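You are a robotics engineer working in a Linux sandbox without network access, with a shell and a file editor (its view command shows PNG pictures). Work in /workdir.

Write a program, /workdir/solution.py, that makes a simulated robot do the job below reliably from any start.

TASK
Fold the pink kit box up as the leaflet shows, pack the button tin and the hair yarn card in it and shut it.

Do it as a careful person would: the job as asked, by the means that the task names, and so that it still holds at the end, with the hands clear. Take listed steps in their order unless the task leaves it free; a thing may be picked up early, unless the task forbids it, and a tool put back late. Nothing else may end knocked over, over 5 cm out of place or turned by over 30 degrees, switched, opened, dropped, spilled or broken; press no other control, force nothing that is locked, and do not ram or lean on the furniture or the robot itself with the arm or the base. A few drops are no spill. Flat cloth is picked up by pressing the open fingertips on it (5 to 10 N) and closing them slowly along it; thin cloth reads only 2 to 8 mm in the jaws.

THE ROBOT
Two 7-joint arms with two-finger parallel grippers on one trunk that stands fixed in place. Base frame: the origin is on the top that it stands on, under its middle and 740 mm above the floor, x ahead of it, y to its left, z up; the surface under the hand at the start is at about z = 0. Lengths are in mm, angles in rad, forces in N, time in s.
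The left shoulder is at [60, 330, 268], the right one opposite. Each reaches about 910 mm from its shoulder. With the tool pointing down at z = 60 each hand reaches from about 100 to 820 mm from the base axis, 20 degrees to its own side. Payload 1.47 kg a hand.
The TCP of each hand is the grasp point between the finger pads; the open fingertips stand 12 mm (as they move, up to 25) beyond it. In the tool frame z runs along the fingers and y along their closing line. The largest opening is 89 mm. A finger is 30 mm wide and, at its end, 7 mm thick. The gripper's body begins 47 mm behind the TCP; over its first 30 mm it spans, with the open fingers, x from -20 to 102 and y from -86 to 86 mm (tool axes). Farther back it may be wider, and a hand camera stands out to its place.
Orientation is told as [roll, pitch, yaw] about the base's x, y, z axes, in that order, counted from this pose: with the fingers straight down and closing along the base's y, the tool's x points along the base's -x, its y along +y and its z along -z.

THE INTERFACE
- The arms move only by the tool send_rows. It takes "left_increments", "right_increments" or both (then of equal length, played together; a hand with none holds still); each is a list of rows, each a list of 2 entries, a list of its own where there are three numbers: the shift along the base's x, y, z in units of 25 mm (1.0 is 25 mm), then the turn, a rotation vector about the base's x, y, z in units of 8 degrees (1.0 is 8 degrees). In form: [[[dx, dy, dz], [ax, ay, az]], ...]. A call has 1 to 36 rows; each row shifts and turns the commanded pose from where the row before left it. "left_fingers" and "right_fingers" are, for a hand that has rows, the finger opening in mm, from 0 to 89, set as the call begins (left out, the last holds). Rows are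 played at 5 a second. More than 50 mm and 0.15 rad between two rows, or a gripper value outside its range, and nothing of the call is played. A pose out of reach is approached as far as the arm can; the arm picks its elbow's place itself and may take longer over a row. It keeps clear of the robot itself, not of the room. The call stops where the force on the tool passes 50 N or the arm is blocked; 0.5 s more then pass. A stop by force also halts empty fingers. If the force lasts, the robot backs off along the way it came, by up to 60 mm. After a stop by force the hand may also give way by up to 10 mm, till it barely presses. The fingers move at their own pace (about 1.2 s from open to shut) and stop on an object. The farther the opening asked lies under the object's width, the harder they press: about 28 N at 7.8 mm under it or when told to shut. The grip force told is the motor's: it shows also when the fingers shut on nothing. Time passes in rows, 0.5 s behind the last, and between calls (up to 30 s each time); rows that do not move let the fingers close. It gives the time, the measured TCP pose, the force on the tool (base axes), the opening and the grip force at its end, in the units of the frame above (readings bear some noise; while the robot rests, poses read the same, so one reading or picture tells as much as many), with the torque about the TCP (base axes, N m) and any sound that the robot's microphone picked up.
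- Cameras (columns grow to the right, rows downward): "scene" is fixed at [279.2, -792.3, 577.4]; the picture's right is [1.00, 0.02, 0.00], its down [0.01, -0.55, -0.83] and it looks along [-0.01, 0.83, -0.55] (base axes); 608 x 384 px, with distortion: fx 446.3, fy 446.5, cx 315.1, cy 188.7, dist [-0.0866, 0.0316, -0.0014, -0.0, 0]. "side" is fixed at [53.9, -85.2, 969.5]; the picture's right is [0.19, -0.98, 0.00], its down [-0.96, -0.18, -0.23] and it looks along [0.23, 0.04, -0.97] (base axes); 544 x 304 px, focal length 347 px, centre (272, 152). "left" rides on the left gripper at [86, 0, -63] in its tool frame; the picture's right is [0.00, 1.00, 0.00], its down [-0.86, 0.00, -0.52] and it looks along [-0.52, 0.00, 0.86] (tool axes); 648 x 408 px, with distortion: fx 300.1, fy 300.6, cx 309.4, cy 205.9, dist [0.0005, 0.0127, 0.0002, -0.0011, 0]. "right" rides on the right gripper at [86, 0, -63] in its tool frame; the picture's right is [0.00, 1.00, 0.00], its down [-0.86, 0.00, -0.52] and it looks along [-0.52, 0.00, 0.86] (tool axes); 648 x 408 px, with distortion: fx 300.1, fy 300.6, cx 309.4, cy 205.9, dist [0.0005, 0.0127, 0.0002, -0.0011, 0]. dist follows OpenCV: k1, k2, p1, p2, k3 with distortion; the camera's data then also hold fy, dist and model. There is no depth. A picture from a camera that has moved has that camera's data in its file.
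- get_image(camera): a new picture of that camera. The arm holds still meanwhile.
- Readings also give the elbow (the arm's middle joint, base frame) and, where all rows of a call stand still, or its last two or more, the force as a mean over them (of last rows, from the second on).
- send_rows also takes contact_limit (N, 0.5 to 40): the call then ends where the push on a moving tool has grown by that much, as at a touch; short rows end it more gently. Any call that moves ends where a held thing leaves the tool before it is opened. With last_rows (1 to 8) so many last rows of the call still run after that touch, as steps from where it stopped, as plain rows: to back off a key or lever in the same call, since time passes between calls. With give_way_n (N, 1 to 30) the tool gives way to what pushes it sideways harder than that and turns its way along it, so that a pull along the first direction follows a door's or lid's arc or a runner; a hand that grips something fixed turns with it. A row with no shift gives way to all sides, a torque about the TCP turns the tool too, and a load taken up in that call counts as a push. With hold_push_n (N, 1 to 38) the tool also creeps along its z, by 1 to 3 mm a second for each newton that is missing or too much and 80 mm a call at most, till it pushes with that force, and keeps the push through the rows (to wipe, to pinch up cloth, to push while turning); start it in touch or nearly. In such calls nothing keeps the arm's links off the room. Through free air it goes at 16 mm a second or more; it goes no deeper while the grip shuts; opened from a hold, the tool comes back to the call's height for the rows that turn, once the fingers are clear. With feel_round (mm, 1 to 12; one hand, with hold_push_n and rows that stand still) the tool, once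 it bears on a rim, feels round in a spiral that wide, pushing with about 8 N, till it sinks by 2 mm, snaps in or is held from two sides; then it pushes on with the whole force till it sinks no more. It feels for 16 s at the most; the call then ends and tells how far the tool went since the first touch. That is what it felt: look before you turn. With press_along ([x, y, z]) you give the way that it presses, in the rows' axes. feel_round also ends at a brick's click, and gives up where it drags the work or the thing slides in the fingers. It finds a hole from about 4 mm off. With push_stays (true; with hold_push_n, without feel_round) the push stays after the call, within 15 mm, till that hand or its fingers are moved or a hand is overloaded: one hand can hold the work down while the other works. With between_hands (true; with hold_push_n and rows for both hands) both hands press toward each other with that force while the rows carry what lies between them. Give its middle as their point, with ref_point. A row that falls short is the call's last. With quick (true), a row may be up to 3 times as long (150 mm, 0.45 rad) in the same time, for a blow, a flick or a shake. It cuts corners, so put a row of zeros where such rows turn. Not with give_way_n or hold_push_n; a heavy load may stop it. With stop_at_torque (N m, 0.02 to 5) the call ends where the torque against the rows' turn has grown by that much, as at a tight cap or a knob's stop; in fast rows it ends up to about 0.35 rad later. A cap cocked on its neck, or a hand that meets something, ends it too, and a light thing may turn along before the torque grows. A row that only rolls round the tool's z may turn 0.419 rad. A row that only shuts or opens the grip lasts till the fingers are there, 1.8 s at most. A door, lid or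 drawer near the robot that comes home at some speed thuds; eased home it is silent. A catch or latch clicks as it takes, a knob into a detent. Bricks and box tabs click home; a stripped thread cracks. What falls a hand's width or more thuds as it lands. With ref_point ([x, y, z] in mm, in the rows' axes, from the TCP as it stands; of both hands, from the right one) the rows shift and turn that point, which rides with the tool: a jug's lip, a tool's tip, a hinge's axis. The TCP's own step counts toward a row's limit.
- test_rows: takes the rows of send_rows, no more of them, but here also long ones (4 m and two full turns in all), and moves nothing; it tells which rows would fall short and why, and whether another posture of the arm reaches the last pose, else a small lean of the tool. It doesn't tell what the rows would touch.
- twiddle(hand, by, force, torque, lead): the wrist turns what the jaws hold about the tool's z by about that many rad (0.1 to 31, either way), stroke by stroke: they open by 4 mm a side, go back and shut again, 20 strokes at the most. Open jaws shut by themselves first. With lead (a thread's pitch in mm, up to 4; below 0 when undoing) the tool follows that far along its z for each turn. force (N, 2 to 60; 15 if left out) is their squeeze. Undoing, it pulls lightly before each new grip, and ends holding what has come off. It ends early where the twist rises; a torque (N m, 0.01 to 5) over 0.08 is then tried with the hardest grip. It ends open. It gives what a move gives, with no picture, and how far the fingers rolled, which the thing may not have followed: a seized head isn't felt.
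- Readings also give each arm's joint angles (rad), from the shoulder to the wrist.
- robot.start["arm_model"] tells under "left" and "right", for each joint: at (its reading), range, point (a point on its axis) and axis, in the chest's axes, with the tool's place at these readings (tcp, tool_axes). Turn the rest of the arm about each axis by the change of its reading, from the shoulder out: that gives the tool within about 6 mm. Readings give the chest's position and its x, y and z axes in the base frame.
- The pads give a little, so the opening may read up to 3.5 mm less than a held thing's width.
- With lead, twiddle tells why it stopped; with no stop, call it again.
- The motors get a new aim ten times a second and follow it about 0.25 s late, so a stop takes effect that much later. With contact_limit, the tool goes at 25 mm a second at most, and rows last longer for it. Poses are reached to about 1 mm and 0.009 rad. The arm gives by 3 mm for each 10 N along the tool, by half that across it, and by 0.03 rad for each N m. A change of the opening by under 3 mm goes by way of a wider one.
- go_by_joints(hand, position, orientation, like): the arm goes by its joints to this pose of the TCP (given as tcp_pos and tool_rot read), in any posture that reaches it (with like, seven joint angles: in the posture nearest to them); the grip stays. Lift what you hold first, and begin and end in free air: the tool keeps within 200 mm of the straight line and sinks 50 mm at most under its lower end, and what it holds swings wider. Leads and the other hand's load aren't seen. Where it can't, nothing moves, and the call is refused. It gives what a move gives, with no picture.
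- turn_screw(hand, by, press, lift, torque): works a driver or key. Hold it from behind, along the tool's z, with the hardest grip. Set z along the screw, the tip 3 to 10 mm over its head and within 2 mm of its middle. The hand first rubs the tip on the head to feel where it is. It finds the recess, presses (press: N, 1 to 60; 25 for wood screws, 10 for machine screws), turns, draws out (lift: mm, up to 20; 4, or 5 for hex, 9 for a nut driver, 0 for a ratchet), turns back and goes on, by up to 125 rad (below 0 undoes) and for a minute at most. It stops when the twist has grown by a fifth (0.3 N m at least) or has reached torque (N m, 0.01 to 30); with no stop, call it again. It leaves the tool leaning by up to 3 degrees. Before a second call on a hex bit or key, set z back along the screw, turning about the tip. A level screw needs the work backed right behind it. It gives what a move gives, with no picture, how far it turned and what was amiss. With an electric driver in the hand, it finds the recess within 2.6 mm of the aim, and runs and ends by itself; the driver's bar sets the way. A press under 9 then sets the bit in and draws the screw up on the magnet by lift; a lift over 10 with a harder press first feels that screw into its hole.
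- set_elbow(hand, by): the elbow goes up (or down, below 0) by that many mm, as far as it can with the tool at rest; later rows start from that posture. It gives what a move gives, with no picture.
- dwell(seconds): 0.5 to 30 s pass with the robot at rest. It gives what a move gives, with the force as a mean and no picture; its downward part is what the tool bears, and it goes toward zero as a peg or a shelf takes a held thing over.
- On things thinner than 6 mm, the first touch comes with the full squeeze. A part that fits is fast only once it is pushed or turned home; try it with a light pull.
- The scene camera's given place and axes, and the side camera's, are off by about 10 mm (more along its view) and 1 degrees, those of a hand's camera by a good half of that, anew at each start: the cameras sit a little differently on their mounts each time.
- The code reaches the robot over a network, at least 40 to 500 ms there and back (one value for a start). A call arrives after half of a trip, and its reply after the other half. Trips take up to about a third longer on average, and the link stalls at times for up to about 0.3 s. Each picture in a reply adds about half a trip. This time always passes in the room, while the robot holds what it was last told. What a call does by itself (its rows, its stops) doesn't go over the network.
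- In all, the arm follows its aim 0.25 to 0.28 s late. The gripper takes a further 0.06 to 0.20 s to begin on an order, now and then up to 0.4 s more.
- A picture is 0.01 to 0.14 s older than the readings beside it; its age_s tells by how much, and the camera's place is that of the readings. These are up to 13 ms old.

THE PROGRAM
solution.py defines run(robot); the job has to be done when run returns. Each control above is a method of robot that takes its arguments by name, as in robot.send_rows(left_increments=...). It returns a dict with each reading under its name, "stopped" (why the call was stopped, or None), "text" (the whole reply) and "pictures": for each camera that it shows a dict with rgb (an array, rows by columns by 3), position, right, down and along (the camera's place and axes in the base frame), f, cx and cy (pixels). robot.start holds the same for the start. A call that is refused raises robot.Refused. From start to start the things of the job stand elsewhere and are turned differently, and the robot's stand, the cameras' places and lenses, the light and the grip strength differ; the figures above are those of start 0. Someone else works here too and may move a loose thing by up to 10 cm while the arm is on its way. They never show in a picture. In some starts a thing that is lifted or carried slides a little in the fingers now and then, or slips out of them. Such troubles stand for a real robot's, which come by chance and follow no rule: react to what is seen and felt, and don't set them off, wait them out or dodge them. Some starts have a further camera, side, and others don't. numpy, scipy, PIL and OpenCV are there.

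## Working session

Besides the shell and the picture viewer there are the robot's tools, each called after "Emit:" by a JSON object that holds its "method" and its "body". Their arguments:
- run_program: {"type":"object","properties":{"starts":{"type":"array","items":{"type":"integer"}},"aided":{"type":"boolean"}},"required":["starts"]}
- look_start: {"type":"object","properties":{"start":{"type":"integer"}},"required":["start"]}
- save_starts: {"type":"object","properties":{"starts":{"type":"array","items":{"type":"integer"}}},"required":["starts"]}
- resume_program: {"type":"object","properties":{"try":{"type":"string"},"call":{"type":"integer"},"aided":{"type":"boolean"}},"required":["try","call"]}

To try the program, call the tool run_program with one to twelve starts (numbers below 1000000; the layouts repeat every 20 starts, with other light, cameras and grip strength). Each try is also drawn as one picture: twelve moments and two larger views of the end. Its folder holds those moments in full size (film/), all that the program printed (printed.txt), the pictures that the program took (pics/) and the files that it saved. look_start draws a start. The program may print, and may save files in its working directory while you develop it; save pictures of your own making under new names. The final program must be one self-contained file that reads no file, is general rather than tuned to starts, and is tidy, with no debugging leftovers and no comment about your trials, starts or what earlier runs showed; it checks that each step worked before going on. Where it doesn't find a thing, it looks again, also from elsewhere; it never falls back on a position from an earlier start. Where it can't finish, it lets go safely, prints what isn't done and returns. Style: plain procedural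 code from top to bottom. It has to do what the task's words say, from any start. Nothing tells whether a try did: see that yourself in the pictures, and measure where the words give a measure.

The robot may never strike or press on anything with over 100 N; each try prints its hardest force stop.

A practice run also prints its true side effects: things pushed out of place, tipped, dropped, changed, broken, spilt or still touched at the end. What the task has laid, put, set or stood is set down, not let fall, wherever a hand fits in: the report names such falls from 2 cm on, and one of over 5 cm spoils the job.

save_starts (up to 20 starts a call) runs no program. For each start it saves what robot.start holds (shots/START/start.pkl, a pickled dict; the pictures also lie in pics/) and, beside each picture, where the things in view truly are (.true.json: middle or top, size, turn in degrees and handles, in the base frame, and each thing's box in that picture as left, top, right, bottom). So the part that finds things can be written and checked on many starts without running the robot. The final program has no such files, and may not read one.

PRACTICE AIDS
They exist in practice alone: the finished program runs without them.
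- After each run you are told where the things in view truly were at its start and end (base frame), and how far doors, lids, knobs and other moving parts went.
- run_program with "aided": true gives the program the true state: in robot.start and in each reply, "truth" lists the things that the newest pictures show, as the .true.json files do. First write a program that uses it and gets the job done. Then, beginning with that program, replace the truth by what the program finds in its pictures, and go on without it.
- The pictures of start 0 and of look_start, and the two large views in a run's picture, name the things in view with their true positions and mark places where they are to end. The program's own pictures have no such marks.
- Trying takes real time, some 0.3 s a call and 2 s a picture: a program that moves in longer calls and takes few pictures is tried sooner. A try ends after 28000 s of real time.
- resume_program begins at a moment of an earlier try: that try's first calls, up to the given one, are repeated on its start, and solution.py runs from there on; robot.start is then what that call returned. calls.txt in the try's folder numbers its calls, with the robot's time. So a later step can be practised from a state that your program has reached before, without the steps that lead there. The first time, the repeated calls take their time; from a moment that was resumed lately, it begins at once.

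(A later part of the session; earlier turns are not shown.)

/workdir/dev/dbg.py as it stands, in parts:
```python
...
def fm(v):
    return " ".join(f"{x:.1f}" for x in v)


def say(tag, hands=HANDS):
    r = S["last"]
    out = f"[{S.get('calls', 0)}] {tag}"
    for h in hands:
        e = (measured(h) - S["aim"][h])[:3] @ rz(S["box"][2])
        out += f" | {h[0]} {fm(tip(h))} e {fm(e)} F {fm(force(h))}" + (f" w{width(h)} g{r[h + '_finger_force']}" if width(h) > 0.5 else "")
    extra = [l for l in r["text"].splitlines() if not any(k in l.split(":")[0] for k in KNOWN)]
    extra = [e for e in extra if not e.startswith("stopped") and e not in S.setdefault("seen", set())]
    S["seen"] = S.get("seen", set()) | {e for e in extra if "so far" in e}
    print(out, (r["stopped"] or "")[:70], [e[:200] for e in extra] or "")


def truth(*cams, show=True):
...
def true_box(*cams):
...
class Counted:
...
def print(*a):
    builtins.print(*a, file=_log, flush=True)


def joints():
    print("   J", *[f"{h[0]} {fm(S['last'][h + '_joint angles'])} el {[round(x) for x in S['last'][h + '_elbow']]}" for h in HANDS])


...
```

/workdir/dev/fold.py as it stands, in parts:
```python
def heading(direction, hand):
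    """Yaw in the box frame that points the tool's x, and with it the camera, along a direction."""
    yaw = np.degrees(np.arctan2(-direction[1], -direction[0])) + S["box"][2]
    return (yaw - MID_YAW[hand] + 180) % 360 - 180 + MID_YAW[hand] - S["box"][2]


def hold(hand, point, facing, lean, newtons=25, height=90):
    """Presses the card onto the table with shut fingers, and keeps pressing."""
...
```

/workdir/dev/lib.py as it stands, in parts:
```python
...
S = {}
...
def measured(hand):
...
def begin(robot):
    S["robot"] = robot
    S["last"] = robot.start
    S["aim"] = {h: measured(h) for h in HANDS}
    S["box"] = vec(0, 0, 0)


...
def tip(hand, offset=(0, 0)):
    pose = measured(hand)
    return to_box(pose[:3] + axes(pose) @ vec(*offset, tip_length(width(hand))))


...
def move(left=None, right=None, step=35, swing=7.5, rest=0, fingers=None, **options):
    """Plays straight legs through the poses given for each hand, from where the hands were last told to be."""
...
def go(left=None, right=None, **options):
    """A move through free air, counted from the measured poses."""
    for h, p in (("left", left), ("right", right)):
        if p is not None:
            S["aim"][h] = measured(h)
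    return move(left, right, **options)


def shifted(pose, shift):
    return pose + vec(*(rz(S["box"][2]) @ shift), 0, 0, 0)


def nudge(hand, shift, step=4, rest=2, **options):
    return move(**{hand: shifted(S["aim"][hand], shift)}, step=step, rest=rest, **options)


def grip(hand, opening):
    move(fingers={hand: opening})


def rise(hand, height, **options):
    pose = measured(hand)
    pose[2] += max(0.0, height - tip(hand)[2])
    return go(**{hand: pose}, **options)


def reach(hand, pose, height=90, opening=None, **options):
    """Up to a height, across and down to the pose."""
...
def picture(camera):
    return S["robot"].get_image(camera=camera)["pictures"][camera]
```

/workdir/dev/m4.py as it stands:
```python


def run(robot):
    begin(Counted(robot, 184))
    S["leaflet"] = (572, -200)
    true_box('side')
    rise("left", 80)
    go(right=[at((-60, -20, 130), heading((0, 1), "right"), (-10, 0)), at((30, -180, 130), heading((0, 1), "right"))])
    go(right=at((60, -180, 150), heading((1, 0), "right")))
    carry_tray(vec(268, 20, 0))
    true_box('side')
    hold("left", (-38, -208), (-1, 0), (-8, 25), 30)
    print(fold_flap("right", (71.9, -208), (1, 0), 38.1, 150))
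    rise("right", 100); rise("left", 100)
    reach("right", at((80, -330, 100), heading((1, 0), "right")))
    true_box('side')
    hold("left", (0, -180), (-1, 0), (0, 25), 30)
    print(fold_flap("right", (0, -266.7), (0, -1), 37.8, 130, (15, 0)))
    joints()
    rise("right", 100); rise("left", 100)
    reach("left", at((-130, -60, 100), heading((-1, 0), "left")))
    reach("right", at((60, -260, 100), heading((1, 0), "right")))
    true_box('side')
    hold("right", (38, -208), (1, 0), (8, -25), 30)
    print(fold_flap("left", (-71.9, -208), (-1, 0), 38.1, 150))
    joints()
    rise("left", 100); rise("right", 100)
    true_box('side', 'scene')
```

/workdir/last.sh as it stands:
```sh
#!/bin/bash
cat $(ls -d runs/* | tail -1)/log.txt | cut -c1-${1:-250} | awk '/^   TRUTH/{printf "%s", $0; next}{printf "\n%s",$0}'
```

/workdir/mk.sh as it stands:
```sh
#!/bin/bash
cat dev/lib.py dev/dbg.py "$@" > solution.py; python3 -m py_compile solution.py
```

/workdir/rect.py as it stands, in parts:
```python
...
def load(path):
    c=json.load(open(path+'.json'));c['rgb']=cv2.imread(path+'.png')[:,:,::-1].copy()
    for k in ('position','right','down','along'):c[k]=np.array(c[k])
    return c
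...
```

Emit:
{"method": "resume_program", "body": {"try": "025_start7", "call": 184, "aided": true}}

```text
start 7: the program ran to its end; ended at 581 s after 112 calls; force stops 0; side effects: none; picture: runs/026_start7/film.png
truly, at the start (base frame, mm): pink kit box middle [283.0, -113.0, 2.0], turned 166.0 degrees; button tin middle [521.0, 6.0, 10.0], turned 100.0 degrees; pink kit box inside top [283.0, -114.0, 3.0], turned 166.0 degrees; hair yarn card middle [473.0, -210.0, 10.0], turned -64.0 degrees; kit box leaflet middle [678.0, -223.0, 133.0], turned -99.0 degrees; pink kit box inner wall middle [322.0, 36.0, 2.0], turned to 0.0 degrees (shut 90.0, open 0.0); pink kit box wall top middle [315.0, 11.0, 2.0], turned to -0.0 degrees (shut 90.0, open 0.0); pink kit box left lid wing middle [321.0, -327.0, 2.0], turned to 0.0 degrees (shut 90.0, open 0.0); pink kit box left front ear middle [406.0, -38.0, 2.0], turned to -0.0 degrees (shut 90.0, open 0.0); thumb nut middle [440.0, 184.0, 8.0], turned -99.0 degrees; pink kit box front wall middle [308.0, -15.0, 2.0], turned to -0.0 degrees (shut 90.0, open 0.0); thread guide ring middle [315.0, 189.0, 6.0], turned -99.0 degrees; pink kit box left back ear middle [355.0, -234.0, 2.0], turned to 0.0 degrees (shut 90.0, open 0.0); thick mast rod middle [445.0, 275.0, 54.0], turned -99.0 degrees; spool pin middle [390.0, 283.0, 40.0], turned -99.0 degrees; white mast rod middle [499.0, 266.0, 53.0], turned -99.0 degrees
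truly, at the end (base frame, mm): pink kit box middle [275.0, 16.0, 2.0], turned 180.0 degrees; button tin middle [521.0, 6.0, 10.0], turned 100.0 degrees; pink kit box inside top [275.0, 15.0, 3.0], turned 180.0 degrees; hair yarn card middle [473.0, -210.0, 10.0], turned -64.0 degrees; pink kit box left lid wing middle [348.0, -182.0, 19.0], turned to 86.7 degrees (shut 90.0, open 0.0); pink kit box right lid wing middle [202.0, -182.0, 19.0], turned to 87.2 degrees (shut 90.0, open 0.0); pink kit box lid flap middle [275.0, -255.0, 20.0], turned to 75.1 degrees (shut 90.0, open 0.0); pink kit box lid middle [275.0, -179.0, 2.0], turned to 0.0 degrees (shut 90.0, open 0.0); pink kit box back wall middle [275.0, -84.0, 2.0], turned to -0.0 degrees (shut 90.0, open 0.0); pink kit box left back ear middle [325.0, -59.0, 25.0], turned to 85.1 degrees (shut 90.0, open 0.0); pink kit box right back ear middle [225.0, -59.0, 25.0], turned to 86.4 degrees (shut 90.0, open 0.0); pink kit box right side middle [198.0, 16.0, 25.0], turned to 90.2 degrees (shut 90.0, open 0.0); pink kit box left side middle [351.0, 16.0, 25.0], turned to 90.3 degrees (shut 90.0, open 0.0); pink kit box wall top middle [275.0, 90.0, 49.0], turned to 84.5 degrees (shut 90.0, open 0.0); pink kit box inner wall middle [275.0, 86.0, 26.0], turned to 94.6 degrees (shut 90.0, open 0.0); pink kit box front wall middle [275.0, 93.0, 25.0], turned to 89.4 degrees (shut 90.0, open 0.0)
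truly, parts that move: pink kit box inner wall turns from 90 (shut) to 0 (open) degrees: 0 at the start, 0 to 134.9 on the way, 94.6 at the end; pink kit box wall top turns from 90 (shut) to 0 (open) degrees: -0 at the start, -0 to 88.2 on the way, 84.5 at the end; pink kit box left lid wing turns from 90 (shut) to 0 (open) degrees: 0 at the start, 0 to 151.5 on the way, 86.7 at the end; pink kit box left front ear turns from 90 (shut) to 0 (open) degrees: -0 at the start, -0 to 90 on the way, 89.6 at the end; pink kit box front wall turns from 90 (shut) to 0 (open) degrees: -0 at the start, -0 to 90.7 on the way, 89.4 at the end; pink kit box left back ear turns from 90 (shut) to 0 (open) degrees: 0 at the start, 0 to 85.4 on the way, 85.1 at the end; pink kit box left side turns from 90 (shut) to 0 (open) degrees: 88.5 at the start, 87.6 to 90.4 on the way, 90.3 at the end; pink kit box right back ear turns from 90 (shut) to 0 (open) degrees: 86.7 at the start, 86.4 to 86.7 on the way, 86.4 at the end
```

```bash
cd /workdir && ./last.sh 200
```

```text
   TRUTH [299.0, -106.0, 2.0] -180.0 0 fw=89.4 iw=92.4 lbe=85.3 lfe=89.6 ls=90.4 rbe=86.6 rfe=89.6 rs=90.4 wt=86.7
   BOX 299.0 -106.0 0.0
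[191] gripped | l -0.8 73.3 18.9 e -0.8 0.0 0.4 F -0.0 -0.1 -0.0 w9.5 g28.3 | r 61.2 -178.8 149.4 e 1.2 1.2 -0.6 F -0.2 -0.0 -0.1     TRUTH iw=94.0
[192] moved | l -31.2 199.1 19.4 e -0.2 -0.2 -0.7 F -0.6 0.4 0.6 w9.5 g27.3 | r 61.2 -178.8 149.4 e 1.2 1.2 -0.6 F -0.3 -0.2 -0.2     TRUTH [269.0, 20.0, 2.0] -180.0 0 wt=84.9
   BOX 268.9 20.0 0.2
[198] hold | l -38.6 -207.9 4.7 e -0.4 0.6 -7.5 F -1.2 8.6 23.0  
[209] edge | l -39.8 -209.6 5.0 e -1.5 -1.0 -7.2 F -3.3 8.8 29.8 | r 124.6 -208.1 0.2 e 7.1 -0.1 3.1 F 13.5 -1.0 0.1     TRUTH [265.0, 17.0, 2.0] -179.0 0 llw=16.6
[217] up | r 86.9 -207.7 29.6 e -0.1 0.4 -0.5 F 4.4 -0.4 1.0     TRUTH llw=93.1
[218] over | r 74.5 -208.3 26.6 e -0.8 -0.3 -0.2 F 3.6 1.1 0.8     TRUTH llw=116.5
[219] over | r 66.9 -207.6 21.5 e 0.5 0.5 0.3 F 2.1 -1.4 2.6     TRUTH llw=133.9
[220] over | r 64.7 -207.5 19.2 e 0.7 0.4 0.6 F 3.1 1.2 1.8     TRUTH llw=140.1
[221] over | r 62.4 -208.3 16.8 e 0.0 -0.3 -0.2 F 2.5 1.5 1.8     TRUTH llw=145.9
[222] over | r 60.6 -207.9 14.8 e -0.9 0.1 -0.4 F 2.1 0.9 2.0     TRUTH llw=151.5
[223] over | r 60.5 -208.5 15.3 e -0.7 -0.4 0.1 F 1.8 1.5 2.2     TRUTH llw=150.1   TRUTH llw=86.9
True   TRUTH [265.0, 18.0, 2.0] -179.0 0 
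   BOX 264.9 18.1 0.8
[230] hold | l -0.9 -181.7 3.2 e -1.0 -1.4 -9.0 F -1.9 8.8 23.4  
[238] edge | l -0.7 -182.2 3.2 e -0.8 -1.9 -9.0 F -1.8 9.6 28.8 | r 3.2 -322.3 1.3 e 3.3 -4.4 3.0 F 0.8 -15.0 8.6     TRUTH [266.0, 16.0, 2.0] -179.0 0 lf=24.6
[246] up | r 1.0 -282.3 27.9 e 1.0 -0.3 -1.9 F -0.8 -3.8 -0.9     TRUTH lf=94.9
[247] over | r 0.5 -269.8 28.4 e 0.8 0.3 1.8 F 0.1 -2.6 -0.3     TRUTH lf=116.6
[248] over | r 0.3 -262.0 21.2 e 0.6 -0.7 0.1 F 0.3 -1.0 2.9     TRUTH lf=135.9
[249] over | r -1.5 -266.8 24.7 e -1.3 0.2 -0.3 F 0.8 -1.6 1.5     TRUTH lf=125.2
[250] over | r -1.3 -265.3 23.7 e -0.9 -0.1 -0.2 F -0.6 -2.4 0.5     TRUTH lf=128.4
[251] over | r -0.2 -262.7 23.2 e 0.2 0.7 0.4 F -0.7 -2.2 0.8     TRUTH lf=132.6
[252] over | r -0.1 -263.9 22.6 e 0.2 -0.4 -0.1 F 1.0 -1.4 1.6     TRUTH lf=131.8   TRUTH lf=75.5
True
   J l 0.4 0.6 0.6 2.3 -0.9 0.0 -1.4 el [219, 226, 495] r 0.8 -0.5 -0.7 2.9 -0.3 0.9 2.0 el [18, -425, 548]   TRUTH [266.0, 17.0, 2.0] -179.0 0 
   BOX 266.0 16.6 0.6
[260] hold | r 38.4 -209.0 4.7 e 0.1 -0.6 -7.1 F -7.4 -2.0 26.6  
[277] edge | l -121.4 -207.6 0.3 e -9.5 0.4 1.2 F -12.6 2.6 4.1 | r 43.1 -209.2 4.5 e 4.5 -0.9 -7.2 F -1.7 0.1 29.7     TRUTH [275.0, 17.0, 2.0] -180.0 0 rlw=31.2
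[285] up | l -88.8 -208.1 30.5 e -1.9 -0.2 0.4 F -4.7 1.7 1.8     TRUTH rlw=89.8
[286] over | l -76.1 -208.4 26.5 e -0.7 -0.3 -0.3 F -4.5 -0.5 -0.2     TRUTH rlw=113.9
[287] over | l -65.9 -208.8 22.6 e 0.6 -0.8 1.4 F -4.2 0.2 0.7     TRUTH rlw=134.1
[288] over | l -62.5 -208.5 19.2 e 1.2 -0.5 0.6 F -2.4 -1.1 2.6     TRUTH rlw=142.5
[289] over | l -61.8 -208.1 18.0 e 0.7 -0.1 1.0 F -1.2 -1.5 2.9     TRUTH rlw=145.1
[290] over | l -60.6 -207.7 15.8 e 0.7 0.4 0.6 F -1.1 -1.5 3.4     TRUTH rlw=149.4
[291] over | l -60.2 -207.6 14.2 e 1.2 0.4 -1.0 F 0.1 0.3 3.2     TRUTH rlw=152.1   TRUTH rlw=87.3
True
   J l 0.6 0.6 0.9 1.9 -0.6 0.9 -1.4 el [205, 192, 486] r 1.6 -0.6 -1.7 2.9 -0.6 0.4 0.5 el [111, -512, 498]   TRUTH [275.0, 16.0, 2.0] 180.0 0 
   BOX 275.0 16.2 0.0
```

```bash
cd /workdir
cat >> dev/fold.py <<'E'


def polar(hinge, r, angle, back=0.0):
    """(y, z) at a distance from a hinge along a panel folded up by an angle from lying towards -y, and behind it."""
    a = np.radians(angle)
    return hinge[0] - r * np.cos(a) - back * np.sin(a), hinge[1] + r * np.sin(a) - back * np.cos(a)


def raise_back_wall(flap=75):
    yaw = heading((1, 0), "right")
    hinge = (-76.7, 1.5)
    pose = lambda a, opening, r=16: at((0, *polar(polar(hinge, 190, a), r, a + flap)), yaw, (15, a + flap - 90), opening)
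    reach("right", pose(0, 40), 75, 40)
    grip("right", 0); say("flap"); truth()
    go(right=[pose(a, 3) for a in (8, 16, 24, 32, 42)], step=15, swing=4); say("lifted"); truth()
    go(right=[pose(a, 3) for a in (32, 20)], step=15, swing=4); say("back"); truth()
    grip("right", 40); truth()
    pose2 = lambda y, z, lean=-40: at((0, y, z), yaw, (15, lean))
    go(right=[pose(20, 40, 60), pose2(-310, 110, -20)], step=20); truth()
    go(right=[pose2(-305, 35)], fingers={"right": 0}, step=20); truth()
    for a in (12, 20, 35, 50, 65, 80, 90, 97, 104, 111):
        go(right=pose2(*polar(hinge, 170, a, 8)), step=12, rest=1); say(f"raise {a}", ["right"]); truth()
    go(right=[pose2(*polar(hinge, 170, a, 8)) for a in (95, 75, 55)], step=15); truth()
    joints()


def shut_lid():
    yaw = heading((1, 0), "right")
    pose = lambda y, z, lean=-40: at((20, y, z), yaw, (10, lean))
    hinge = (-76.7, 48.5)
    go(right=pose(-160, 120), step=15)
    for y in (-130, -105, -85):
        go(right=pose(y, 125), step=12, rest=1); say("push"); truth()
    for a, r in ((100, 85), (115, 92), (130, 100), (140, 105), (147, 110), (153, 110), (158, 110), (162, 110), (166, 110), (170, 110)):
        go(right=pose(*polar(hinge, r, a, 4), -40 + (a - 100) * 0.3), step=8, rest=2); say(f"shut {a}"); truth()
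    picture("left"); picture("right")
    go(left=[shifted(measured("left"), (0, 0, 12)), shifted(measured("left"), (-30, 60, 40))], step=15); truth()
    for a in (173, 176, 178, 180, 181, 182):
        go(right=pose(*polar(hinge, 110, a, 4), -19), step=5, rest=2); say(f"shut {a}", ["right"]); truth()
    nudge("right", (0, 0, 10)); say("off"); truth()
    nudge("right", (0, 0, 50), step=10); say("off"); truth()
    S["robot"].dwell(seconds=10); truth("side", "scene", "left", "right")
E
cat > dev/m5.py <<'E'


def run(robot):
    begin(Counted(robot, 296))
    S["leaflet"] = (572, -200)
    true_box('side')
    reach("right", at((20, -300, 100), heading((1, 0), "right"), (15, -15)))
    hold("left", (0, -5), (-1, 0), (-8, 12), 20)
    raise_back_wall()
    rise("left", 80)
    true_box('side', 'scene')
    say("BACK WALL DONE")
    yaw = heading((0, 1), "left")
    go(left=[at((-60, 130, 90), heading((-1, 0), "left")), at((-70, 130, 90), yaw, (-35, 0)), at((-50, 80.5, 75), yaw, (-35, 0)), at((-50, 80.5, 60), yaw, (-35, 0))], step=20)
    move(left=S["aim"]["left"], rest=10, hold_push_n=15, push_stays=True, press_along=[0, 0, -1]); say("hold"); truth()
    shut_lid()
E
./mk.sh dev/fold.py dev/m5.py
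```

```text
(no output)
```

Emit:
{"method": "resume_program", "body": {"try": "026_start7", "call": 296, "aided": true}}

```text
start 7: the program crashed; ended at 670 s after 45 calls; force stops 1, the hardest at 62 N; side effects: none; picture: runs/027_start7/film.png
truly, at the start (base frame, mm): pink kit box middle [283.0, -113.0, 2.0], turned 166.0 degrees; button tin middle [521.0, 6.0, 10.0], turned 100.0 degrees; pink kit box inside top [283.0, -114.0, 3.0], turned 166.0 degrees; hair yarn card middle [473.0, -210.0, 10.0], turned -64.0 degrees; kit box leaflet middle [678.0, -223.0, 133.0], turned -99.0 degrees; pink kit box inner wall middle [322.0, 36.0, 2.0], turned to 0.0 degrees (shut 90.0, open 0.0); pink kit box wall top middle [315.0, 11.0, 2.0], turned to -0.0 degrees (shut 90.0, open 0.0); pink kit box left lid wing middle [321.0, -327.0, 2.0], turned to 0.0 degrees (shut 90.0, open 0.0); pink kit box left front ear middle [406.0, -38.0, 2.0], turned to -0.0 degrees (shut 90.0, open 0.0); thumb nut middle [440.0, 184.0, 8.0], turned -99.0 degrees; pink kit box front wall middle [308.0, -15.0, 2.0], turned to -0.0 degrees (shut 90.0, open 0.0); thread guide ring middle [315.0, 189.0, 6.0], turned -99.0 degrees; pink kit box left back ear middle [355.0, -234.0, 2.0], turned to 0.0 degrees (shut 90.0, open 0.0); thick mast rod middle [445.0, 275.0, 54.0], turned -99.0 degrees; spool pin middle [390.0, 283.0, 40.0], turned -99.0 degrees; white mast rod middle [499.0, 266.0, 53.0], turned -99.0 degrees
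truly, at the end (base frame, mm): pink kit box middle [267.0, 59.0, 2.0], turned -179.0 degrees; button tin middle [521.0, 6.0, 10.0], turned 100.0 degrees; pink kit box inside top [267.0, 57.0, 3.0], turned -179.0 degrees; hair yarn card middle [473.0, -210.0, 10.0], turned -64.0 degrees; pink kit box wall top middle [266.0, 132.0, 49.0], turned to 84.4 degrees (shut 90.0, open 0.0); pink kit box inner wall middle [266.0, 128.0, 26.0], turned to 94.6 degrees (shut 90.0, open 0.0); pink kit box left side middle [344.0, 60.0, 25.0], turned to 90.2 degrees (shut 90.0, open 0.0); pink kit box front wall middle [266.0, 135.0, 25.0], turned to 89.4 degrees (shut 90.0, open 0.0); pink kit box left back ear middle [319.0, -16.0, 25.0], turned to 85.2 degrees (shut 90.0, open 0.0); pink kit box right side middle [191.0, 57.0, 25.0], turned to 90.2 degrees (shut 90.0, open 0.0); thread guide ring middle [315.0, 189.0, 6.0], turned -99.0 degrees; pink kit box right back ear middle [219.0, -17.0, 25.0], turned to 86.3 degrees (shut 90.0, open 0.0); pink kit box back wall middle [269.0, -41.0, 5.0], turned to 8.3 degrees (shut 90.0, open 0.0); spool pin middle [301.0, 297.0, 40.0], turned -99.0 degrees; thumb nut middle [440.0, 184.0, 8.0], turned -99.0 degrees; spool pin middle [346.0, 290.0, 40.0], turned -99.0 degrees
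truly, parts that move: pink kit box inner wall turns from 90 (shut) to 0 (open) degrees: 0 at the start, 0 to 94.6 on the way, 94.6 at the end; pink kit box wall top turns from 90 (shut) to 0 (open) degrees: -0 at the start, -0 to 86.7 on the way, 84.4 at the end; pink kit box left lid wing turns from 90 (shut) to 0 (open) degrees: 0 at the start, 0 to 150.7 on the way, 86.6 at the end; pink kit box left front ear turns from 90 (shut) to 0 (open) degrees: -0 at the start, -0 to -0 on the way, -0 at the end; pink kit box front wall turns from 90 (shut) to 0 (open) degrees: -0 at the start, -0 to 89.5 on the way, 89.4 at the end; pink kit box left back ear turns from 90 (shut) to 0 (open) degrees: 0 at the start, 0 to 85.3 on the way, 85.2 at the end; pink kit box left side turns from 90 (shut) to 0 (open) degrees: 90.4 at the start, 90.2 to 90.4 on the way, 90.2 at the end; pink kit box right side turns from 90 (shut) to 0 (open) degrees: 90.4 at the start, 90.2 to 90.4 on the way, 90.2 at the end
collision ahead
```

```bash
cd /workdir && ./last.sh 200
```

```text
   TRUTH [274.0, 16.0, 2.0] 180.0 0 fw=89.4 iw=94.6 lbe=85.1 llw=86.6 ls=90.3 lf=75.6 rbe=86.4 rlw=86.6 rs=90.2 wt=84.5
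   BOX 273.8 15.6 -0.3
[300] CUT | l -0.7 -7.5 4.8 e -0.8 -2.3 -7.2 F -2.2 4.5 11.9 stopped in row 5 (left hand): the force on the tool passed its limit a ['stops so far: 1, the hardest at 62 N']
[300] hold | l -0.7 -7.5 4.8 e 0.0 0.0 0.0 F -2.2 4.5 11.9 stopped in row 5 (left hand): the force on the tool passed its limit a 
[303] flap | l -1.3 -5.9 6.7 e -0.6 1.6 1.8 F -0.2 -0.0 -0.2 | r -0.1 -270.7 17.6 e 0.1 0.0 1.2 F 0.3 -0.0 -0.1 w2.9 g25.4     TRUTH [284.0, 15.0, 2.0] 178.0 0 
[304] lifted | l -1.3 -6.9 7.0 e -0.6 0.7 2.1 F -1.6 -0.4 3.9 | r -0.3 -209.7 141.3 e -0.4 0.8 -1.5 F 1.7 0.5 -2.3 w3.0 g25.3     TRUTH [268.0, 20.0, 3.0] -178.0 1 bw=30.4 lid=11.4 lf=72.9
[305] back | l -0.9 -5.5 6.5 e -0.2 2.0 1.6 F -0.4 -0.3 -0.9 | r -2.0 -253.0 83.1 e -2.0 1.0 0.6 F -0.4 -0.5 0.5 w2.8 g25.1     TRUTH [267.0, 16.0, 2.0] -179.0 0 bw=16.5 lid=3.9 lf=74.1   TRUTH [269.0, 17.0, 2.0] -179.0 0 bw=8.1 lid=-0.5   TRUTH    TRUTH 
[309] raise 12 | r 0.1 -242.8 29.3 e 0.1 2.0 0.4 F -0.1 0.1 -0.2     TRUTH [268.0, 47.0, 2.0] -179.0 0 
[310] raise 20 | r -0.4 -239.9 51.6 e -0.4 -0.8 -0.6 F -0.6 0.1 0.2     TRUTH [268.0, 49.0, 2.0] -179.0 0 bw=9.8 lid=0.2
[311] raise 35 | r -0.1 -219.9 92.4 e -0.0 0.8 0.0 F -0.2 0.7 0.4     TRUTH [267.0, 59.0, 2.0] -179.0 0 bw=8.3 lid=-0.4
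[312] raise 50 | r -0.0 -192.5 126.8 e -0.1 -0.5 0.2 F -0.8 -0.4 -0.2     TRUTH 
[313] raise 65 | r -0.0 -155.9 152.8 e -0.1 -0.2 0.6 F 0.5 0.3 -0.4     TRUTH 
[314] raise 80 | r -0.2 -114.1 166.8 e -0.3 -0.1 -0.7 F -0.2 0.2 0.7     TRUTH 
[315] raise 90 | r 0.4 -85.0 172.0 e 0.4 -0.4 0.5 F 1.0 -0.4 0.9     TRUTH 
[316] raise 97 | r 0.5 -64.2 170.5 e 0.6 -0.1 -0.6 F 0.5 -0.3 -0.4     TRUTH 
[317] raise 104 | r -0.6 -43.1 168.8 e -0.4 0.2 0.3 F 0.4 -0.5 0.2     TRUTH 
[318] raise 111 | r 0.4 -23.8 163.7 e 0.3 -0.6 0.6 F 0.1 -0.7 -0.2     TRUTH    TRUTH 
   J l 0.1 0.1 0.7 2.8 -0.6 0.1 -1.7 el [123, 285, 555] r 1.2 -1.2 -1.3 2.9 -0.4 1.0 0.6 el [6, -595, 388]   TRUTH 
   BOX 267.0 59.0 1.0
[322] BACK WALL DONE | l 4.1 -48.7 80.3 e -1.1 0.8 0.3 F -0.3 -0.1 0.0 | r 2.3 -224.4 136.2 e 0.4 -0.1 0.0 F -1.2 0.4 0.2  
[324] CUT | l -66.1 128.1 91.3 e -0.4 -2.0 1.6 F -0.1 0.5 -0.2  ['left hand out of reach, approached as far as the arm can: row 4 (row 4: joint 2, 4 at its end (1 is at the shoulder); short by 2.0 mm 
[325] CUT | l -66.4 127.1 88.6 e -0.3 -1.0 -2.7 F -0.4 0.2 0.0  ['left hand out of reach, approached as far as the arm can: row 1 (row 1: joint 2, 4 at its end (1 is at the shoulder); short by 0.0 mm 
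[325] hold | l -66.4 127.1 88.6 e 0.0 0.0 0.0 F -0.4 0.2 0.0 | r 2.3 -224.4 136.2 e 0.4 -0.1 0.0 F -0.2 0.7 0.1  ['left hand out of reach, approached as far as the arm can: row 1 (row 1: joint 2, 4 at   TRUTH 
[327] push | l -66.5 127.1 88.7 e -0.1 0.0 0.1 F 0.4 -0.7 -0.4 | r 19.2 -129.2 124.5 e -0.9 0.8 -0.5 F 0.5 0.4 0.7     TRUTH 
[328] push | l -66.5 127.1 88.7 e -0.1 0.0 0.1 F -0.1 0.3 -0.2 | r 19.3 -105.8 124.4 e -0.8 -0.8 -0.6 F 0.3 -0.4 0.1     TRUTH 
[329] push | l -66.5 127.1 88.7 e -0.1 0.0 0.1 F 0.3 -0.0 0.6 | r 20.1 -84.7 125.9 e 0.1 0.4 1.0 F -0.5 -0.3 0.1     TRUTH 
[330] shut 100 | l -66.5 127.0 88.7 e -0.1 -0.1 0.1 F 0.1 -0.0 0.2 | r 20.4 -66.3 133.1 e 0.6 -0.5 0.1 F 0.1 -0.2 -0.2     TRUTH 
[331] shut 115 | l -66.5 127.0 88.7 e -0.1 -0.1 0.1 F 0.4 0.0 -0.0 | r 20.5 -41.6 134.2 e 0.5 -0.1 0.6 F 0.1 0.1 0.0     TRUTH 
[332] shut 130 | l -66.5 127.1 88.7 e -0.1 0.0 0.1 F -0.1 -0.1 0.3 | r 20.2 -15.7 126.3 e 0.1 -0.2 -1.4 F 0.1 -0.2 -0.1     TRUTH 
[333] shut 140 | l -66.5 127.1 88.7 e -0.1 0.0 0.1 F 0.3 0.1 -0.3 | r 19.7 0.9 120.1 e -0.1 -0.3 1.0 F 0.2 0.0 -0.1     TRUTH 
[334] shut 147 | l -66.5 127.1 88.7 e -0.1 0.0 0.1 F -0.1 0.0 0.1 | r 19.3 13.9 111.6 e -0.7 0.5 -0.1 F 0.0 0.2 -0.1     TRUTH 
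[335] shut 153 | l -66.5 127.1 88.7 e -0.1 0.0 0.1 F -0.1 0.1 0.2 | r 20.0 20.5 102.0 e -0.0 1.0 0.0 F 0.5 0.1 -0.2     TRUTH 
[336] shut 158 | l -66.5 127.1 88.7 e -0.1 0.0 0.1 F -0.2 -0.0 0.3 | r 20.3 23.4 92.1 e 0.2 -0.3 -1.2 F 0.3 0.3 -0.2     TRUTH 
[337] shut 162 | l -66.5 127.0 88.7 e -0.1 -0.1 0.1 F -0.1 -0.1 -0.2 | r 19.5 26.5 85.9 e -0.4 -0.2 -0.4 F -0.1 0.0 0.0     TRUTH 
[338] shut 166 | l -66.5 127.0 88.7 e -0.1 -0.1 0.1 F 0.1 0.2 0.5 | r 20.3 28.7 79.3 e 0.2 -0.4 0.3 F -0.0 0.1 -0.0     TRUTH 
[339] shut 170 | l -66.5 127.1 88.7 e -0.1 0.0 0.1 F -0.1 0.0 -0.0 | r 20.1 30.7 72.0 e 0.1 -0.3 0.5 F 0.1 0.3 -0.2     TRUTH 
  NEAR {'left bases': (-19, 'row 6/7', [[0, 0, -245]])}
```

View /workdir/runs/027_start7/film.png

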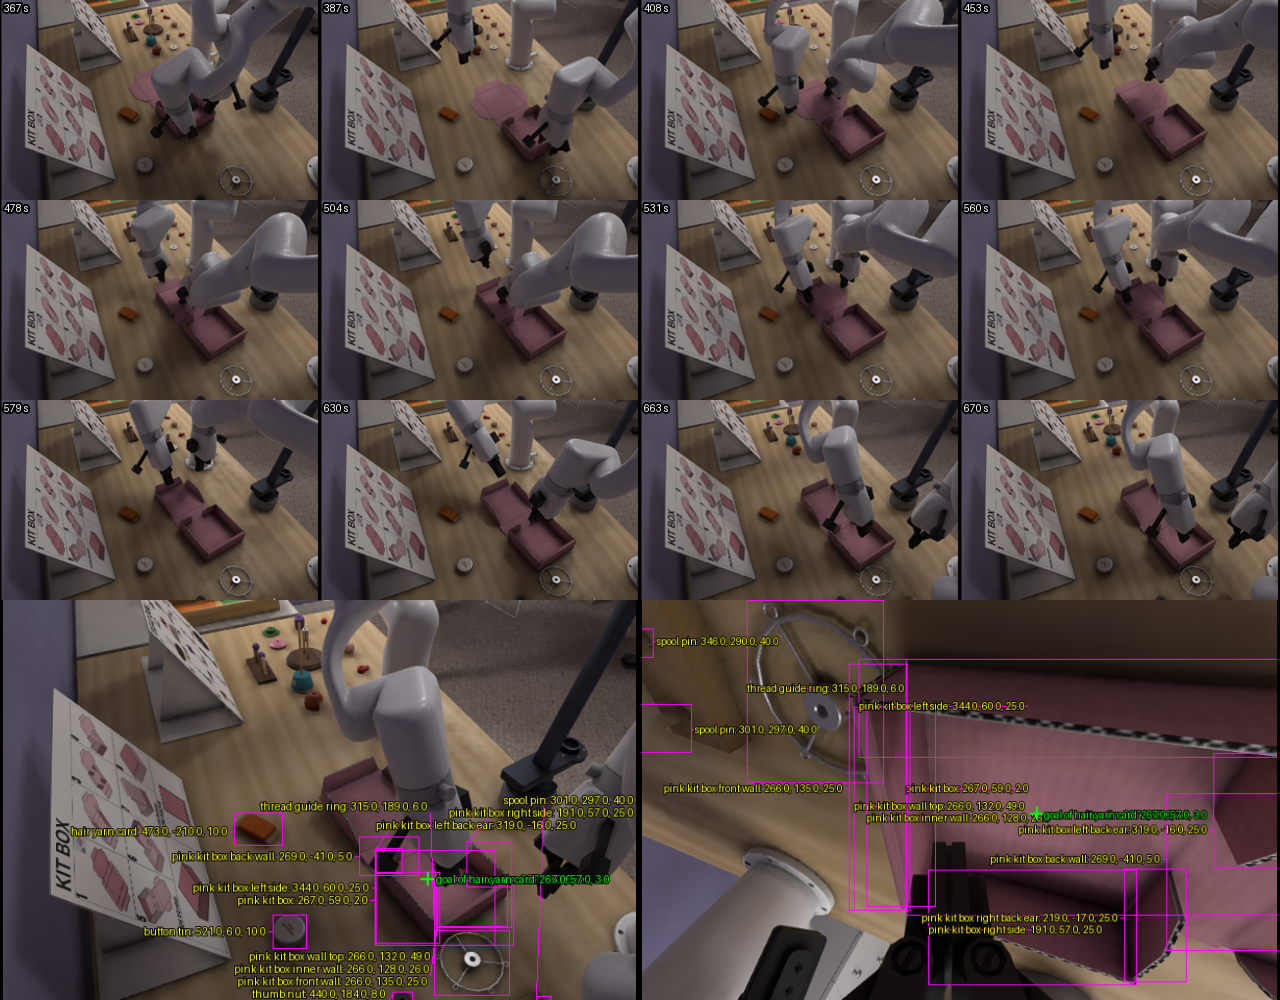

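```bash
cd /workdir && sed -n 295,305p runs/027_start7/calls.txt | cut -c1-300; cat runs/027_start7/printed.txt | tail; python3 - <<'E'
import pickle
s=pickle.load(open('shots/7/start.pkl','rb'))
print(s['arm_model'])
E
```

```text
295 578.2 s get_image
296 578.9 s get_image
297 579.7 s get_image
298 582.1 s send_rows
299 585.9 s send_rows
300 588.0 s send_rows
301 589.2 s send_rows
302 591.2 s send_rows
303 593.2 s send_rows
304 596.4 s send_rows
305 598.6 s send_rows
collision ahead
{'left': {'at': [0.62902, -0.2049, 0.0452, 2.03802, 0.00942, 1.3083, -2.47086], 'range': [[-3.05433, 3.05433], [-2.02458, 2.05949], [-3.05433, 3.05433], [-0.05236, 3.15905], [-3.05433, 3.05433], [-1.65806, 3.10669], [-3.05433, 3.05433]], 'point': [[60.0, 330.0, 0.0], [60.0, 330.0, 0.0], [11.8, 365.1, 286.9], [51.9, 333.0, 297.6], [326.3, 114.3, 283.5], [326.3, 114.3, 283.5], [385.8, 67.0, 186.5]], 'axis': [[0.0, 0.0, -1.0], [0.5884, 0.8086, 0.0], [0.1646, -0.1197, -0.9791], [0.6235, 0.7817, 0.0092], [-0.7565, 0.6003, 0.2595], [0.6216, 0.7833, 0.0], [0.0, 0.0, 1.0]], 'slides': [False, False, False, False, False, False, False], 'tcp': [385.8, 67.0, 36.7], 'tool_axes': [[-1.0, 0.0001, 0.0], [0.0001, 1.0, 0.0], [0.0, 0.0, -1.0]]}, 'right': {'at': [1.60588, -0.98943, -1.19346, 1.9977, -0.89134, 1.62351, -2.54661], 'range': [[-3.05433, 3.05433], [-2.02458, 2.05949], [-3.05433, 3.05433], [-0.05236, 3.15905], [-3.05433, 3.05433], [-1.65806, 3.10669], [-3.05433, 3.05433]], 'point': [[60.0, -330.0, 0.0], [60.0, -330.0, 0.0], [68.6, -574.7, 161.0], [117.0, -562.4, 177.1], [431.9, -422.1, 243.9], [431.9, -422.1, 243.9], [494.9, -379.6, 146.9]], 'axis': [[0.0, 0.0, 1.0], [-0.9994, -0.035, 0.0], [0.0292, -0.8352, 0.5492], [-0.3861, 0.4974, 0.7769], [0.8272, 0.5595, 0.0529], [-0.5603, 0.8283, 0.0], [0.0001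, 0.0001, -1.0]], 'slides': [False, False, False, False, False, False, False], 'tcp': [494.9, -379.5, -2.9], 'tool_axes': [[-1.0, 0.0003, -0.0001], [0.0003, 1.0, 0.0001], [0.0001, 0.0001, -1.0]]}}
```

```bash
cd /workdir && cat > dev/m6.py <<'E'


def run(robot):
    begin(Counted(robot, 299))
    true_box('side')
    print(S["last"]["left_joint angles"], S["last"]["left_elbow"], fm(tip("left")))
    for k in range(6):
        move(left=S["aim"]["left"], rest=1, hold_push_n=20, push_stays=True, press_along=[0, 0, -1])
        S["aim"]["left"] = measured("left")
        say("hold"); truth("side")
        print(S["last"]["left_joint angles"], S["last"]["left_elbow"])
    picture("left"); picture("right"); picture("scene")
E
./mk.sh dev/fold.py dev/m6.py
```

```text
(no output)
```

Emit:
{"method": "resume_program", "body": {"try": "027_start7", "call": 299, "aided": true}}

```text
start 7: the program ran to its end; ended at 603 s after 16 calls; force stops 3, the hardest at 53 N; side effects: kit box is still touched; picture: runs/028_start7/film.png
truly, at the start (base frame, mm): pink kit box middle [283.0, -113.0, 2.0], turned 166.0 degrees; button tin middle [521.0, 6.0, 10.0], turned 100.0 degrees; pink kit box inside top [283.0, -114.0, 3.0], turned 166.0 degrees; hair yarn card middle [473.0, -210.0, 10.0], turned -64.0 degrees; kit box leaflet middle [678.0, -223.0, 133.0], turned -99.0 degrees; pink kit box inner wall middle [322.0, 36.0, 2.0], turned to 0.0 degrees (shut 90.0, open 0.0); pink kit box wall top middle [315.0, 11.0, 2.0], turned to -0.0 degrees (shut 90.0, open 0.0); pink kit box left lid wing middle [321.0, -327.0, 2.0], turned to 0.0 degrees (shut 90.0, open 0.0); pink kit box left front ear middle [406.0, -38.0, 2.0], turned to -0.0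 degrees (shut 90.0, open 0.0); thumb nut middle [440.0, 184.0, 8.0], turned -99.0 degrees; pink kit box front wall middle [308.0, -15.0, 2.0], turned to -0.0 degrees (shut 90.0, open 0.0); thread guide ring middle [315.0, 189.0, 6.0], turned -99.0 degrees; pink kit box left back ear middle [355.0, -234.0, 2.0], turned to 0.0 degrees (shut 90.0, open 0.0); thick mast rod middle [445.0, 275.0, 54.0], turned -99.0 degrees; spool pin middle [390.0, 283.0, 40.0], turned -99.0 degrees; white mast rod middle [499.0, 266.0, 53.0], turned -99.0 degrees
truly, at the end (base frame, mm): pink kit box middle [277.0, 8.0, 2.0], turned 180.0 degrees; button tin middle [521.0, 6.0, 10.0], turned 100.0 degrees; pink kit box inside top [277.0, 7.0, 3.0], turned 180.0 degrees; hair yarn card middle [473.0, -210.0, 10.0], turned -64.0 degrees; pink kit box inner wall middle [278.0, 78.0, 26.0], turned to 94.6 degrees (shut 90.0, open 0.0); pink kit box right side middle [201.0, 9.0, 25.0], turned to 90.2 degrees (shut 90.0, open 0.0); pink kit box wall top middle [278.0, 82.0, 49.0], turned to 84.5 degrees (shut 90.0, open 0.0); pink kit box front wall middle [278.0, 85.0, 25.0], turned to 89.4 degrees (shut 90.0, open 0.0); pink kit box left side middle [354.0, 8.0, 25.0], turned to 90.3 degrees (shut 90.0, open 0.0); pink kit box right front ear middle [231.0, 82.0, 25.0], turned to 89.6 degrees (shut 90.0, open 0.0); pink kit box right back ear middle [227.0, -66.0, 25.0], turned to 86.4 degrees (shut 90.0, open 0.0); pink kit box left back ear middle [327.0, -67.0, 25.0], turned to 85.1 degrees (shut 90.0, open 0.0); pink kit box back wall middle [277.0, -92.0, 2.0], turned to 0.1 degrees (shut 90.0, open 0.0); pink kit box lid flap middle [277.0, -263.0, 20.0], turned to 75.6 degrees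 (shut 90.0, open 0.0); pink kit box left lid wing middle [350.0, -190.0, 19.0], turned to 86.6 degrees (shut 90.0, open 0.0); pink kit box lid middle [277.0, -187.0, 2.0], turned to -0.1 degrees (shut 90.0, open 0.0)
truly, parts that move: pink kit box inner wall turns from 90 (shut) to 0 (open) degrees: 0 at the start, 0 to 94.6 on the way, 94.6 at the end; pink kit box wall top turns from 90 (shut) to 0 (open) degrees: -0 at the start, -0 to 84.5 on the way, 84.5 at the end; pink kit box left lid wing turns from 90 (shut) to 0 (open) degrees: 0 at the start, 0 to 86.6 on the way, 86.6 at the end; pink kit box left front ear turns from 90 (shut) to 0 (open) degrees: -0 at the start, -0 to -0 on the way, -0 at the end; pink kit box front wall turns from 90 (shut) to 0 (open) degrees: -0 at the start, -0 to 89.4 on the way, 89.4 at the end; pink kit box left back ear turns from 90 (shut) to 0 (open) degrees: 0 at the start, 0 to 85.1 on the way, 85.1 at the end; pink kit box right lid wing turns from 90 (shut) to 0 (open) degrees: 86.6 at the start, 86.6 to 86.6 on the way, 86.6 at the end; pink kit box lid flap turns from 90 (shut) to 0 (open) degrees: 75.6 at the start, 75.6 to 75.6 on the way, 75.6 at the end
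```

```bash
cd /workdir && ./last.sh 200
```

```text
   TRUTH [274.0, 16.0, 2.0] 180.0 0 fw=89.4 iw=94.6 lbe=85.1 llw=86.6 ls=90.3 lf=75.6 rbe=86.4 rlw=86.6 rs=90.2 wt=84.5
   BOX 273.8 15.6 -0.3
[-0.028, 0.072, 0.92, 2.775, -0.408, 0.077, -1.861] [114.1, 291.5, 558.3] -1.6 -6.1 13.8
[301] hold | l -1.2 -6.9 4.4 e 0.0 0.0 0.0 F -2.2 4.0 11.5 | r 19.8 -300.3 100.1 e 0.0 0.0 0.1 F 0.2 -0.0 -0.1     TRUTH [275.0, 14.0, 2.0] 180.0 0 
[0.143, 0.126, 0.696, 2.749, -0.644, 0.058, -1.684] [130.7, 287.5, 554.4]
[303] hold | l -0.4 -8.1 4.2 e 0.0 0.0 0.0 F -5.3 12.1 33.5 | r 19.8 -300.3 100.1 e 0.0 0.0 0.1 F 0.3 -0.1 -0.4     TRUTH [276.0, 12.0, 2.0] 180.0 0 
[0.14, 0.131, 0.7, 2.744, -0.644, 0.058, -1.691] [132.9, 285.3, 550.3]
[305] hold | l 0.2 -8.9 4.5 e 0.0 0.0 0.0 F -5.5 11.2 32.6 | r 19.8 -300.3 100.1 e 0.0 0.0 0.1 F 0.2 0.0 -0.2     TRUTH [276.0, 11.0, 2.0] 180.0 0 
[0.157, 0.133, 0.677, 2.742, -0.667, 0.052, -1.674] [132.8, 285.1, 554.5]
[307] CUT | l 0.6 -9.1 5.0 e 0.4 -0.2 0.4 F -6.0 11.4 31.8 stopped in row 2 (left hand): the force on the tool passed its limit a ['stops so far: 1, the hardest at 53 N']
[307] hold | l 0.6 -9.1 5.0 e 0.0 0.0 0.0 F -6.0 11.4 31.8 | r 19.8 -300.4 100.0 e 0.0 -0.1 0.0 F -0.2 -0.1 0.4 stopped in row 2 (left hand): the force on the tool passed its limit a    TRUTH [277.0, 10.0, 2.0] 180.0 0 
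[0.15, 0.133, 0.682, 2.744, -0.665, 0.051, -1.679] [132.8, 285.1, 554.5]
[309] CUT | l 0.7 -9.4 4.7 e 0.3 -0.3 -0.2 F -5.8 11.0 29.3 stopped in row 2 (left hand): the force on the tool passed its limit a ['stops so far: 2, the hardest at 53 N']
[309] hold | l 0.7 -9.4 4.7 e 0.0 0.0 0.0 F -5.8 11.0 29.3 | r 19.8 -300.4 100.0 e 0.0 -0.1 0.0 F 0.3 0.1 -0.1 stopped in row 2 (left hand): the force on the tool passed its limit a    TRUTH [277.0, 9.0, 2.0] 180.0 0 
[0.12, 0.138, 0.716, 2.742, -0.634, 0.056, -1.71] [135.9, 284.2, 553.3]
[311] CUT | l 1.1 -10.4 4.6 e 0.5 -1.0 -0.1 F -5.6 11.0 30.3 stopped in row 2 (left hand): the force on the tool passed its limit a ['stops so far: 3, the hardest at 53 N']
[311] hold | l 1.1 -10.4 4.6 e 0.0 0.0 0.0 F -5.6 11.0 30.3 | r 19.8 -300.4 100.0 e 0.0 -0.1 0.0 F -0.1 0.5 -0.1 stopped in row 2 (left hand): the force on the tool passed its limit a    TRUTH 
[0.098, 0.143, 0.742, 2.738, -0.611, 0.063, -1.735] [135.5, 286.0, 554.0]
```

```bash
cd /workdir
python3 - <<'E'
s=open('dev/dbg.py').read()
s=s.replace('''    extra = [l for l''','''    for h in hands:
        q = r[h + "_joint angles"]
        if np.hypot(q[1], q[5]) < 0.45 or q[3] > 3.0:
            out += f" POSTURE {h[0]} {fm(q)}"
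    extra = [l for l''')
open('dev/dbg.py','w').write(s)
s=open('dev/m5.py').read()
s=s.replace('hold("left", (0, -5), (-1, 0), (-8, 12), 20)','hold("left", (0, 5), (-1, 0), (18, 0), 20); joints()')
i=s.index('    go(left=[at((-60'); j=s.index('\n',i)
s=s[:i]+'    go(left=[at((60, 100, 90), heading((-1, 0), "left"), (18, 0)), at((70, 110, 90), yaw, (35, 0)), at((50, 80.5, 75), yaw, (35, 0)), at((50, 80.5, 60), yaw, (35, 0))], step=20)'+s[j:]
open('dev/m5.py','w').write(s)
s=open('dev/fold.py').read()
s=s.replace('at((20, y, z), yaw, (10, lean))','at((0, y, z), yaw, (10, lean))')
s=s.replace('(-30, 60, 40))], step=15)','(30, 60, 40))], step=15)')
open('dev/fold.py','w').write(s)
E
./mk.sh dev/fold.py dev/m5.py
```

```text
(no output)
```

Emit:
{"method": "resume_program", "body": {"try": "026_start7", "call": 296, "aided": true}}

```text
start 7: the program ran to its end; ended at 703 s after 59 calls; force stops 1, the hardest at 50 N; side effects: none; picture: runs/029_start7/film.png
truly, at the start (base frame, mm): pink kit box middle [283.0, -113.0, 2.0], turned 166.0 degrees; button tin middle [521.0, 6.0, 10.0], turned 100.0 degrees; pink kit box inside top [283.0, -114.0, 3.0], turned 166.0 degrees; hair yarn card middle [473.0, -210.0, 10.0], turned -64.0 degrees; kit box leaflet middle [678.0, -223.0, 133.0], turned -99.0 degrees; pink kit box inner wall middle [322.0, 36.0, 2.0], turned to 0.0 degrees (shut 90.0, open 0.0); pink kit box wall top middle [315.0, 11.0, 2.0], turned to -0.0 degrees (shut 90.0, open 0.0); pink kit box left lid wing middle [321.0, -327.0, 2.0], turned to 0.0 degrees (shut 90.0, open 0.0); pink kit box left front ear middle [406.0, -38.0, 2.0], turned to -0.0 degrees (shut 90.0, open 0.0); thumb nut middle [440.0, 184.0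, 8.0], turned -99.0 degrees; pink kit box front wall middle [308.0, -15.0, 2.0], turned to -0.0 degrees (shut 90.0, open 0.0); thread guide ring middle [315.0, 189.0, 6.0], turned -99.0 degrees; pink kit box left back ear middle [355.0, -234.0, 2.0], turned to 0.0 degrees (shut 90.0, open 0.0); thick mast rod middle [445.0, 275.0, 54.0], turned -99.0 degrees; spool pin middle [390.0, 283.0, 40.0], turned -99.0 degrees; white mast rod middle [499.0, 266.0, 53.0], turned -99.0 degrees
truly, at the end (base frame, mm): pink kit box middle [275.0, 60.0, 2.0], turned 180.0 degrees; button tin middle [521.0, 6.0, 10.0], turned 100.0 degrees; pink kit box inside top [275.0, 58.0, 3.0], turned 180.0 degrees; hair yarn card middle [473.0, -210.0, 10.0], turned -64.0 degrees; pink kit box wall top middle [275.0, 134.0, 49.0], turned to 84.4 degrees (shut 90.0, open 0.0); spool pin middle [390.0, 283.0, 40.0], turned -99.0 degrees; pink kit box inner wall middle [275.0, 130.0, 26.0], turned to 94.6 degrees (shut 90.0, open 0.0); spool pin middle [346.0, 290.0, 40.0], turned -99.0 degrees; thread guide ring middle [315.0, 189.0, 6.0], turned -99.0 degrees; pink kit box left front ear middle [322.0, 133.0, 25.0], turned to 89.6 degrees (shut 90.0, open 0.0); pink kit box front wall middle [275.0, 137.0, 25.0], turned to 89.4 degrees (shut 90.0, open 0.0); thumb nut middle [440.0, 184.0, 8.0], turned -99.0 degrees; pink kit box left side middle [351.0, 60.0, 25.0], turned to 90.2 degrees (shut 90.0, open 0.0); pin block middle [400.0, 282.0, 10.0], turned -99.0 degrees; spool pin middle [301.0, 297.0, 40.0], turned -99.0 degrees; pink kit box right side middle [198.0, 60.0, 25.0], turned to 90.2 degrees (shut 90.0, open 0.0)
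truly, parts that move: pink kit box inner wall turns from 90 (shut) to 0 (open) degrees: 0 at the start, 0 to 94.7 on the way, 94.6 at the end; pink kit box wall top turns from 90 (shut) to 0 (open) degrees: -0 at the start, -0 to 84.5 on the way, 84.4 at the end; pink kit box left lid wing turns from 90 (shut) to 0 (open) degrees: 0 at the start, 0 to 86.6 on the way, 86.6 at the end; pink kit box left front ear turns from 90 (shut) to 0 (open) degrees: -0 at the start, -0 to 89.6 on the way, 89.6 at the end; pink kit box front wall turns from 90 (shut) to 0 (open) degrees: -0 at the start, -0 to 90 on the way, 89.4 at the end; pink kit box left back ear turns from 90 (shut) to 0 (open) degrees: 0 at the start, 0 to 85.1 on the way, 85 at the end; pink kit box right lid wing turns from 90 (shut) to 0 (open) degrees: 86.6 at the start, 86.5 to 86.6 on the way, 86.5 at the end; pink kit box lid flap turns from 90 (shut) to 0 (open) degrees: 75.6 at the start, 69.1 to 78.4 on the way, 75.7 at the end
```

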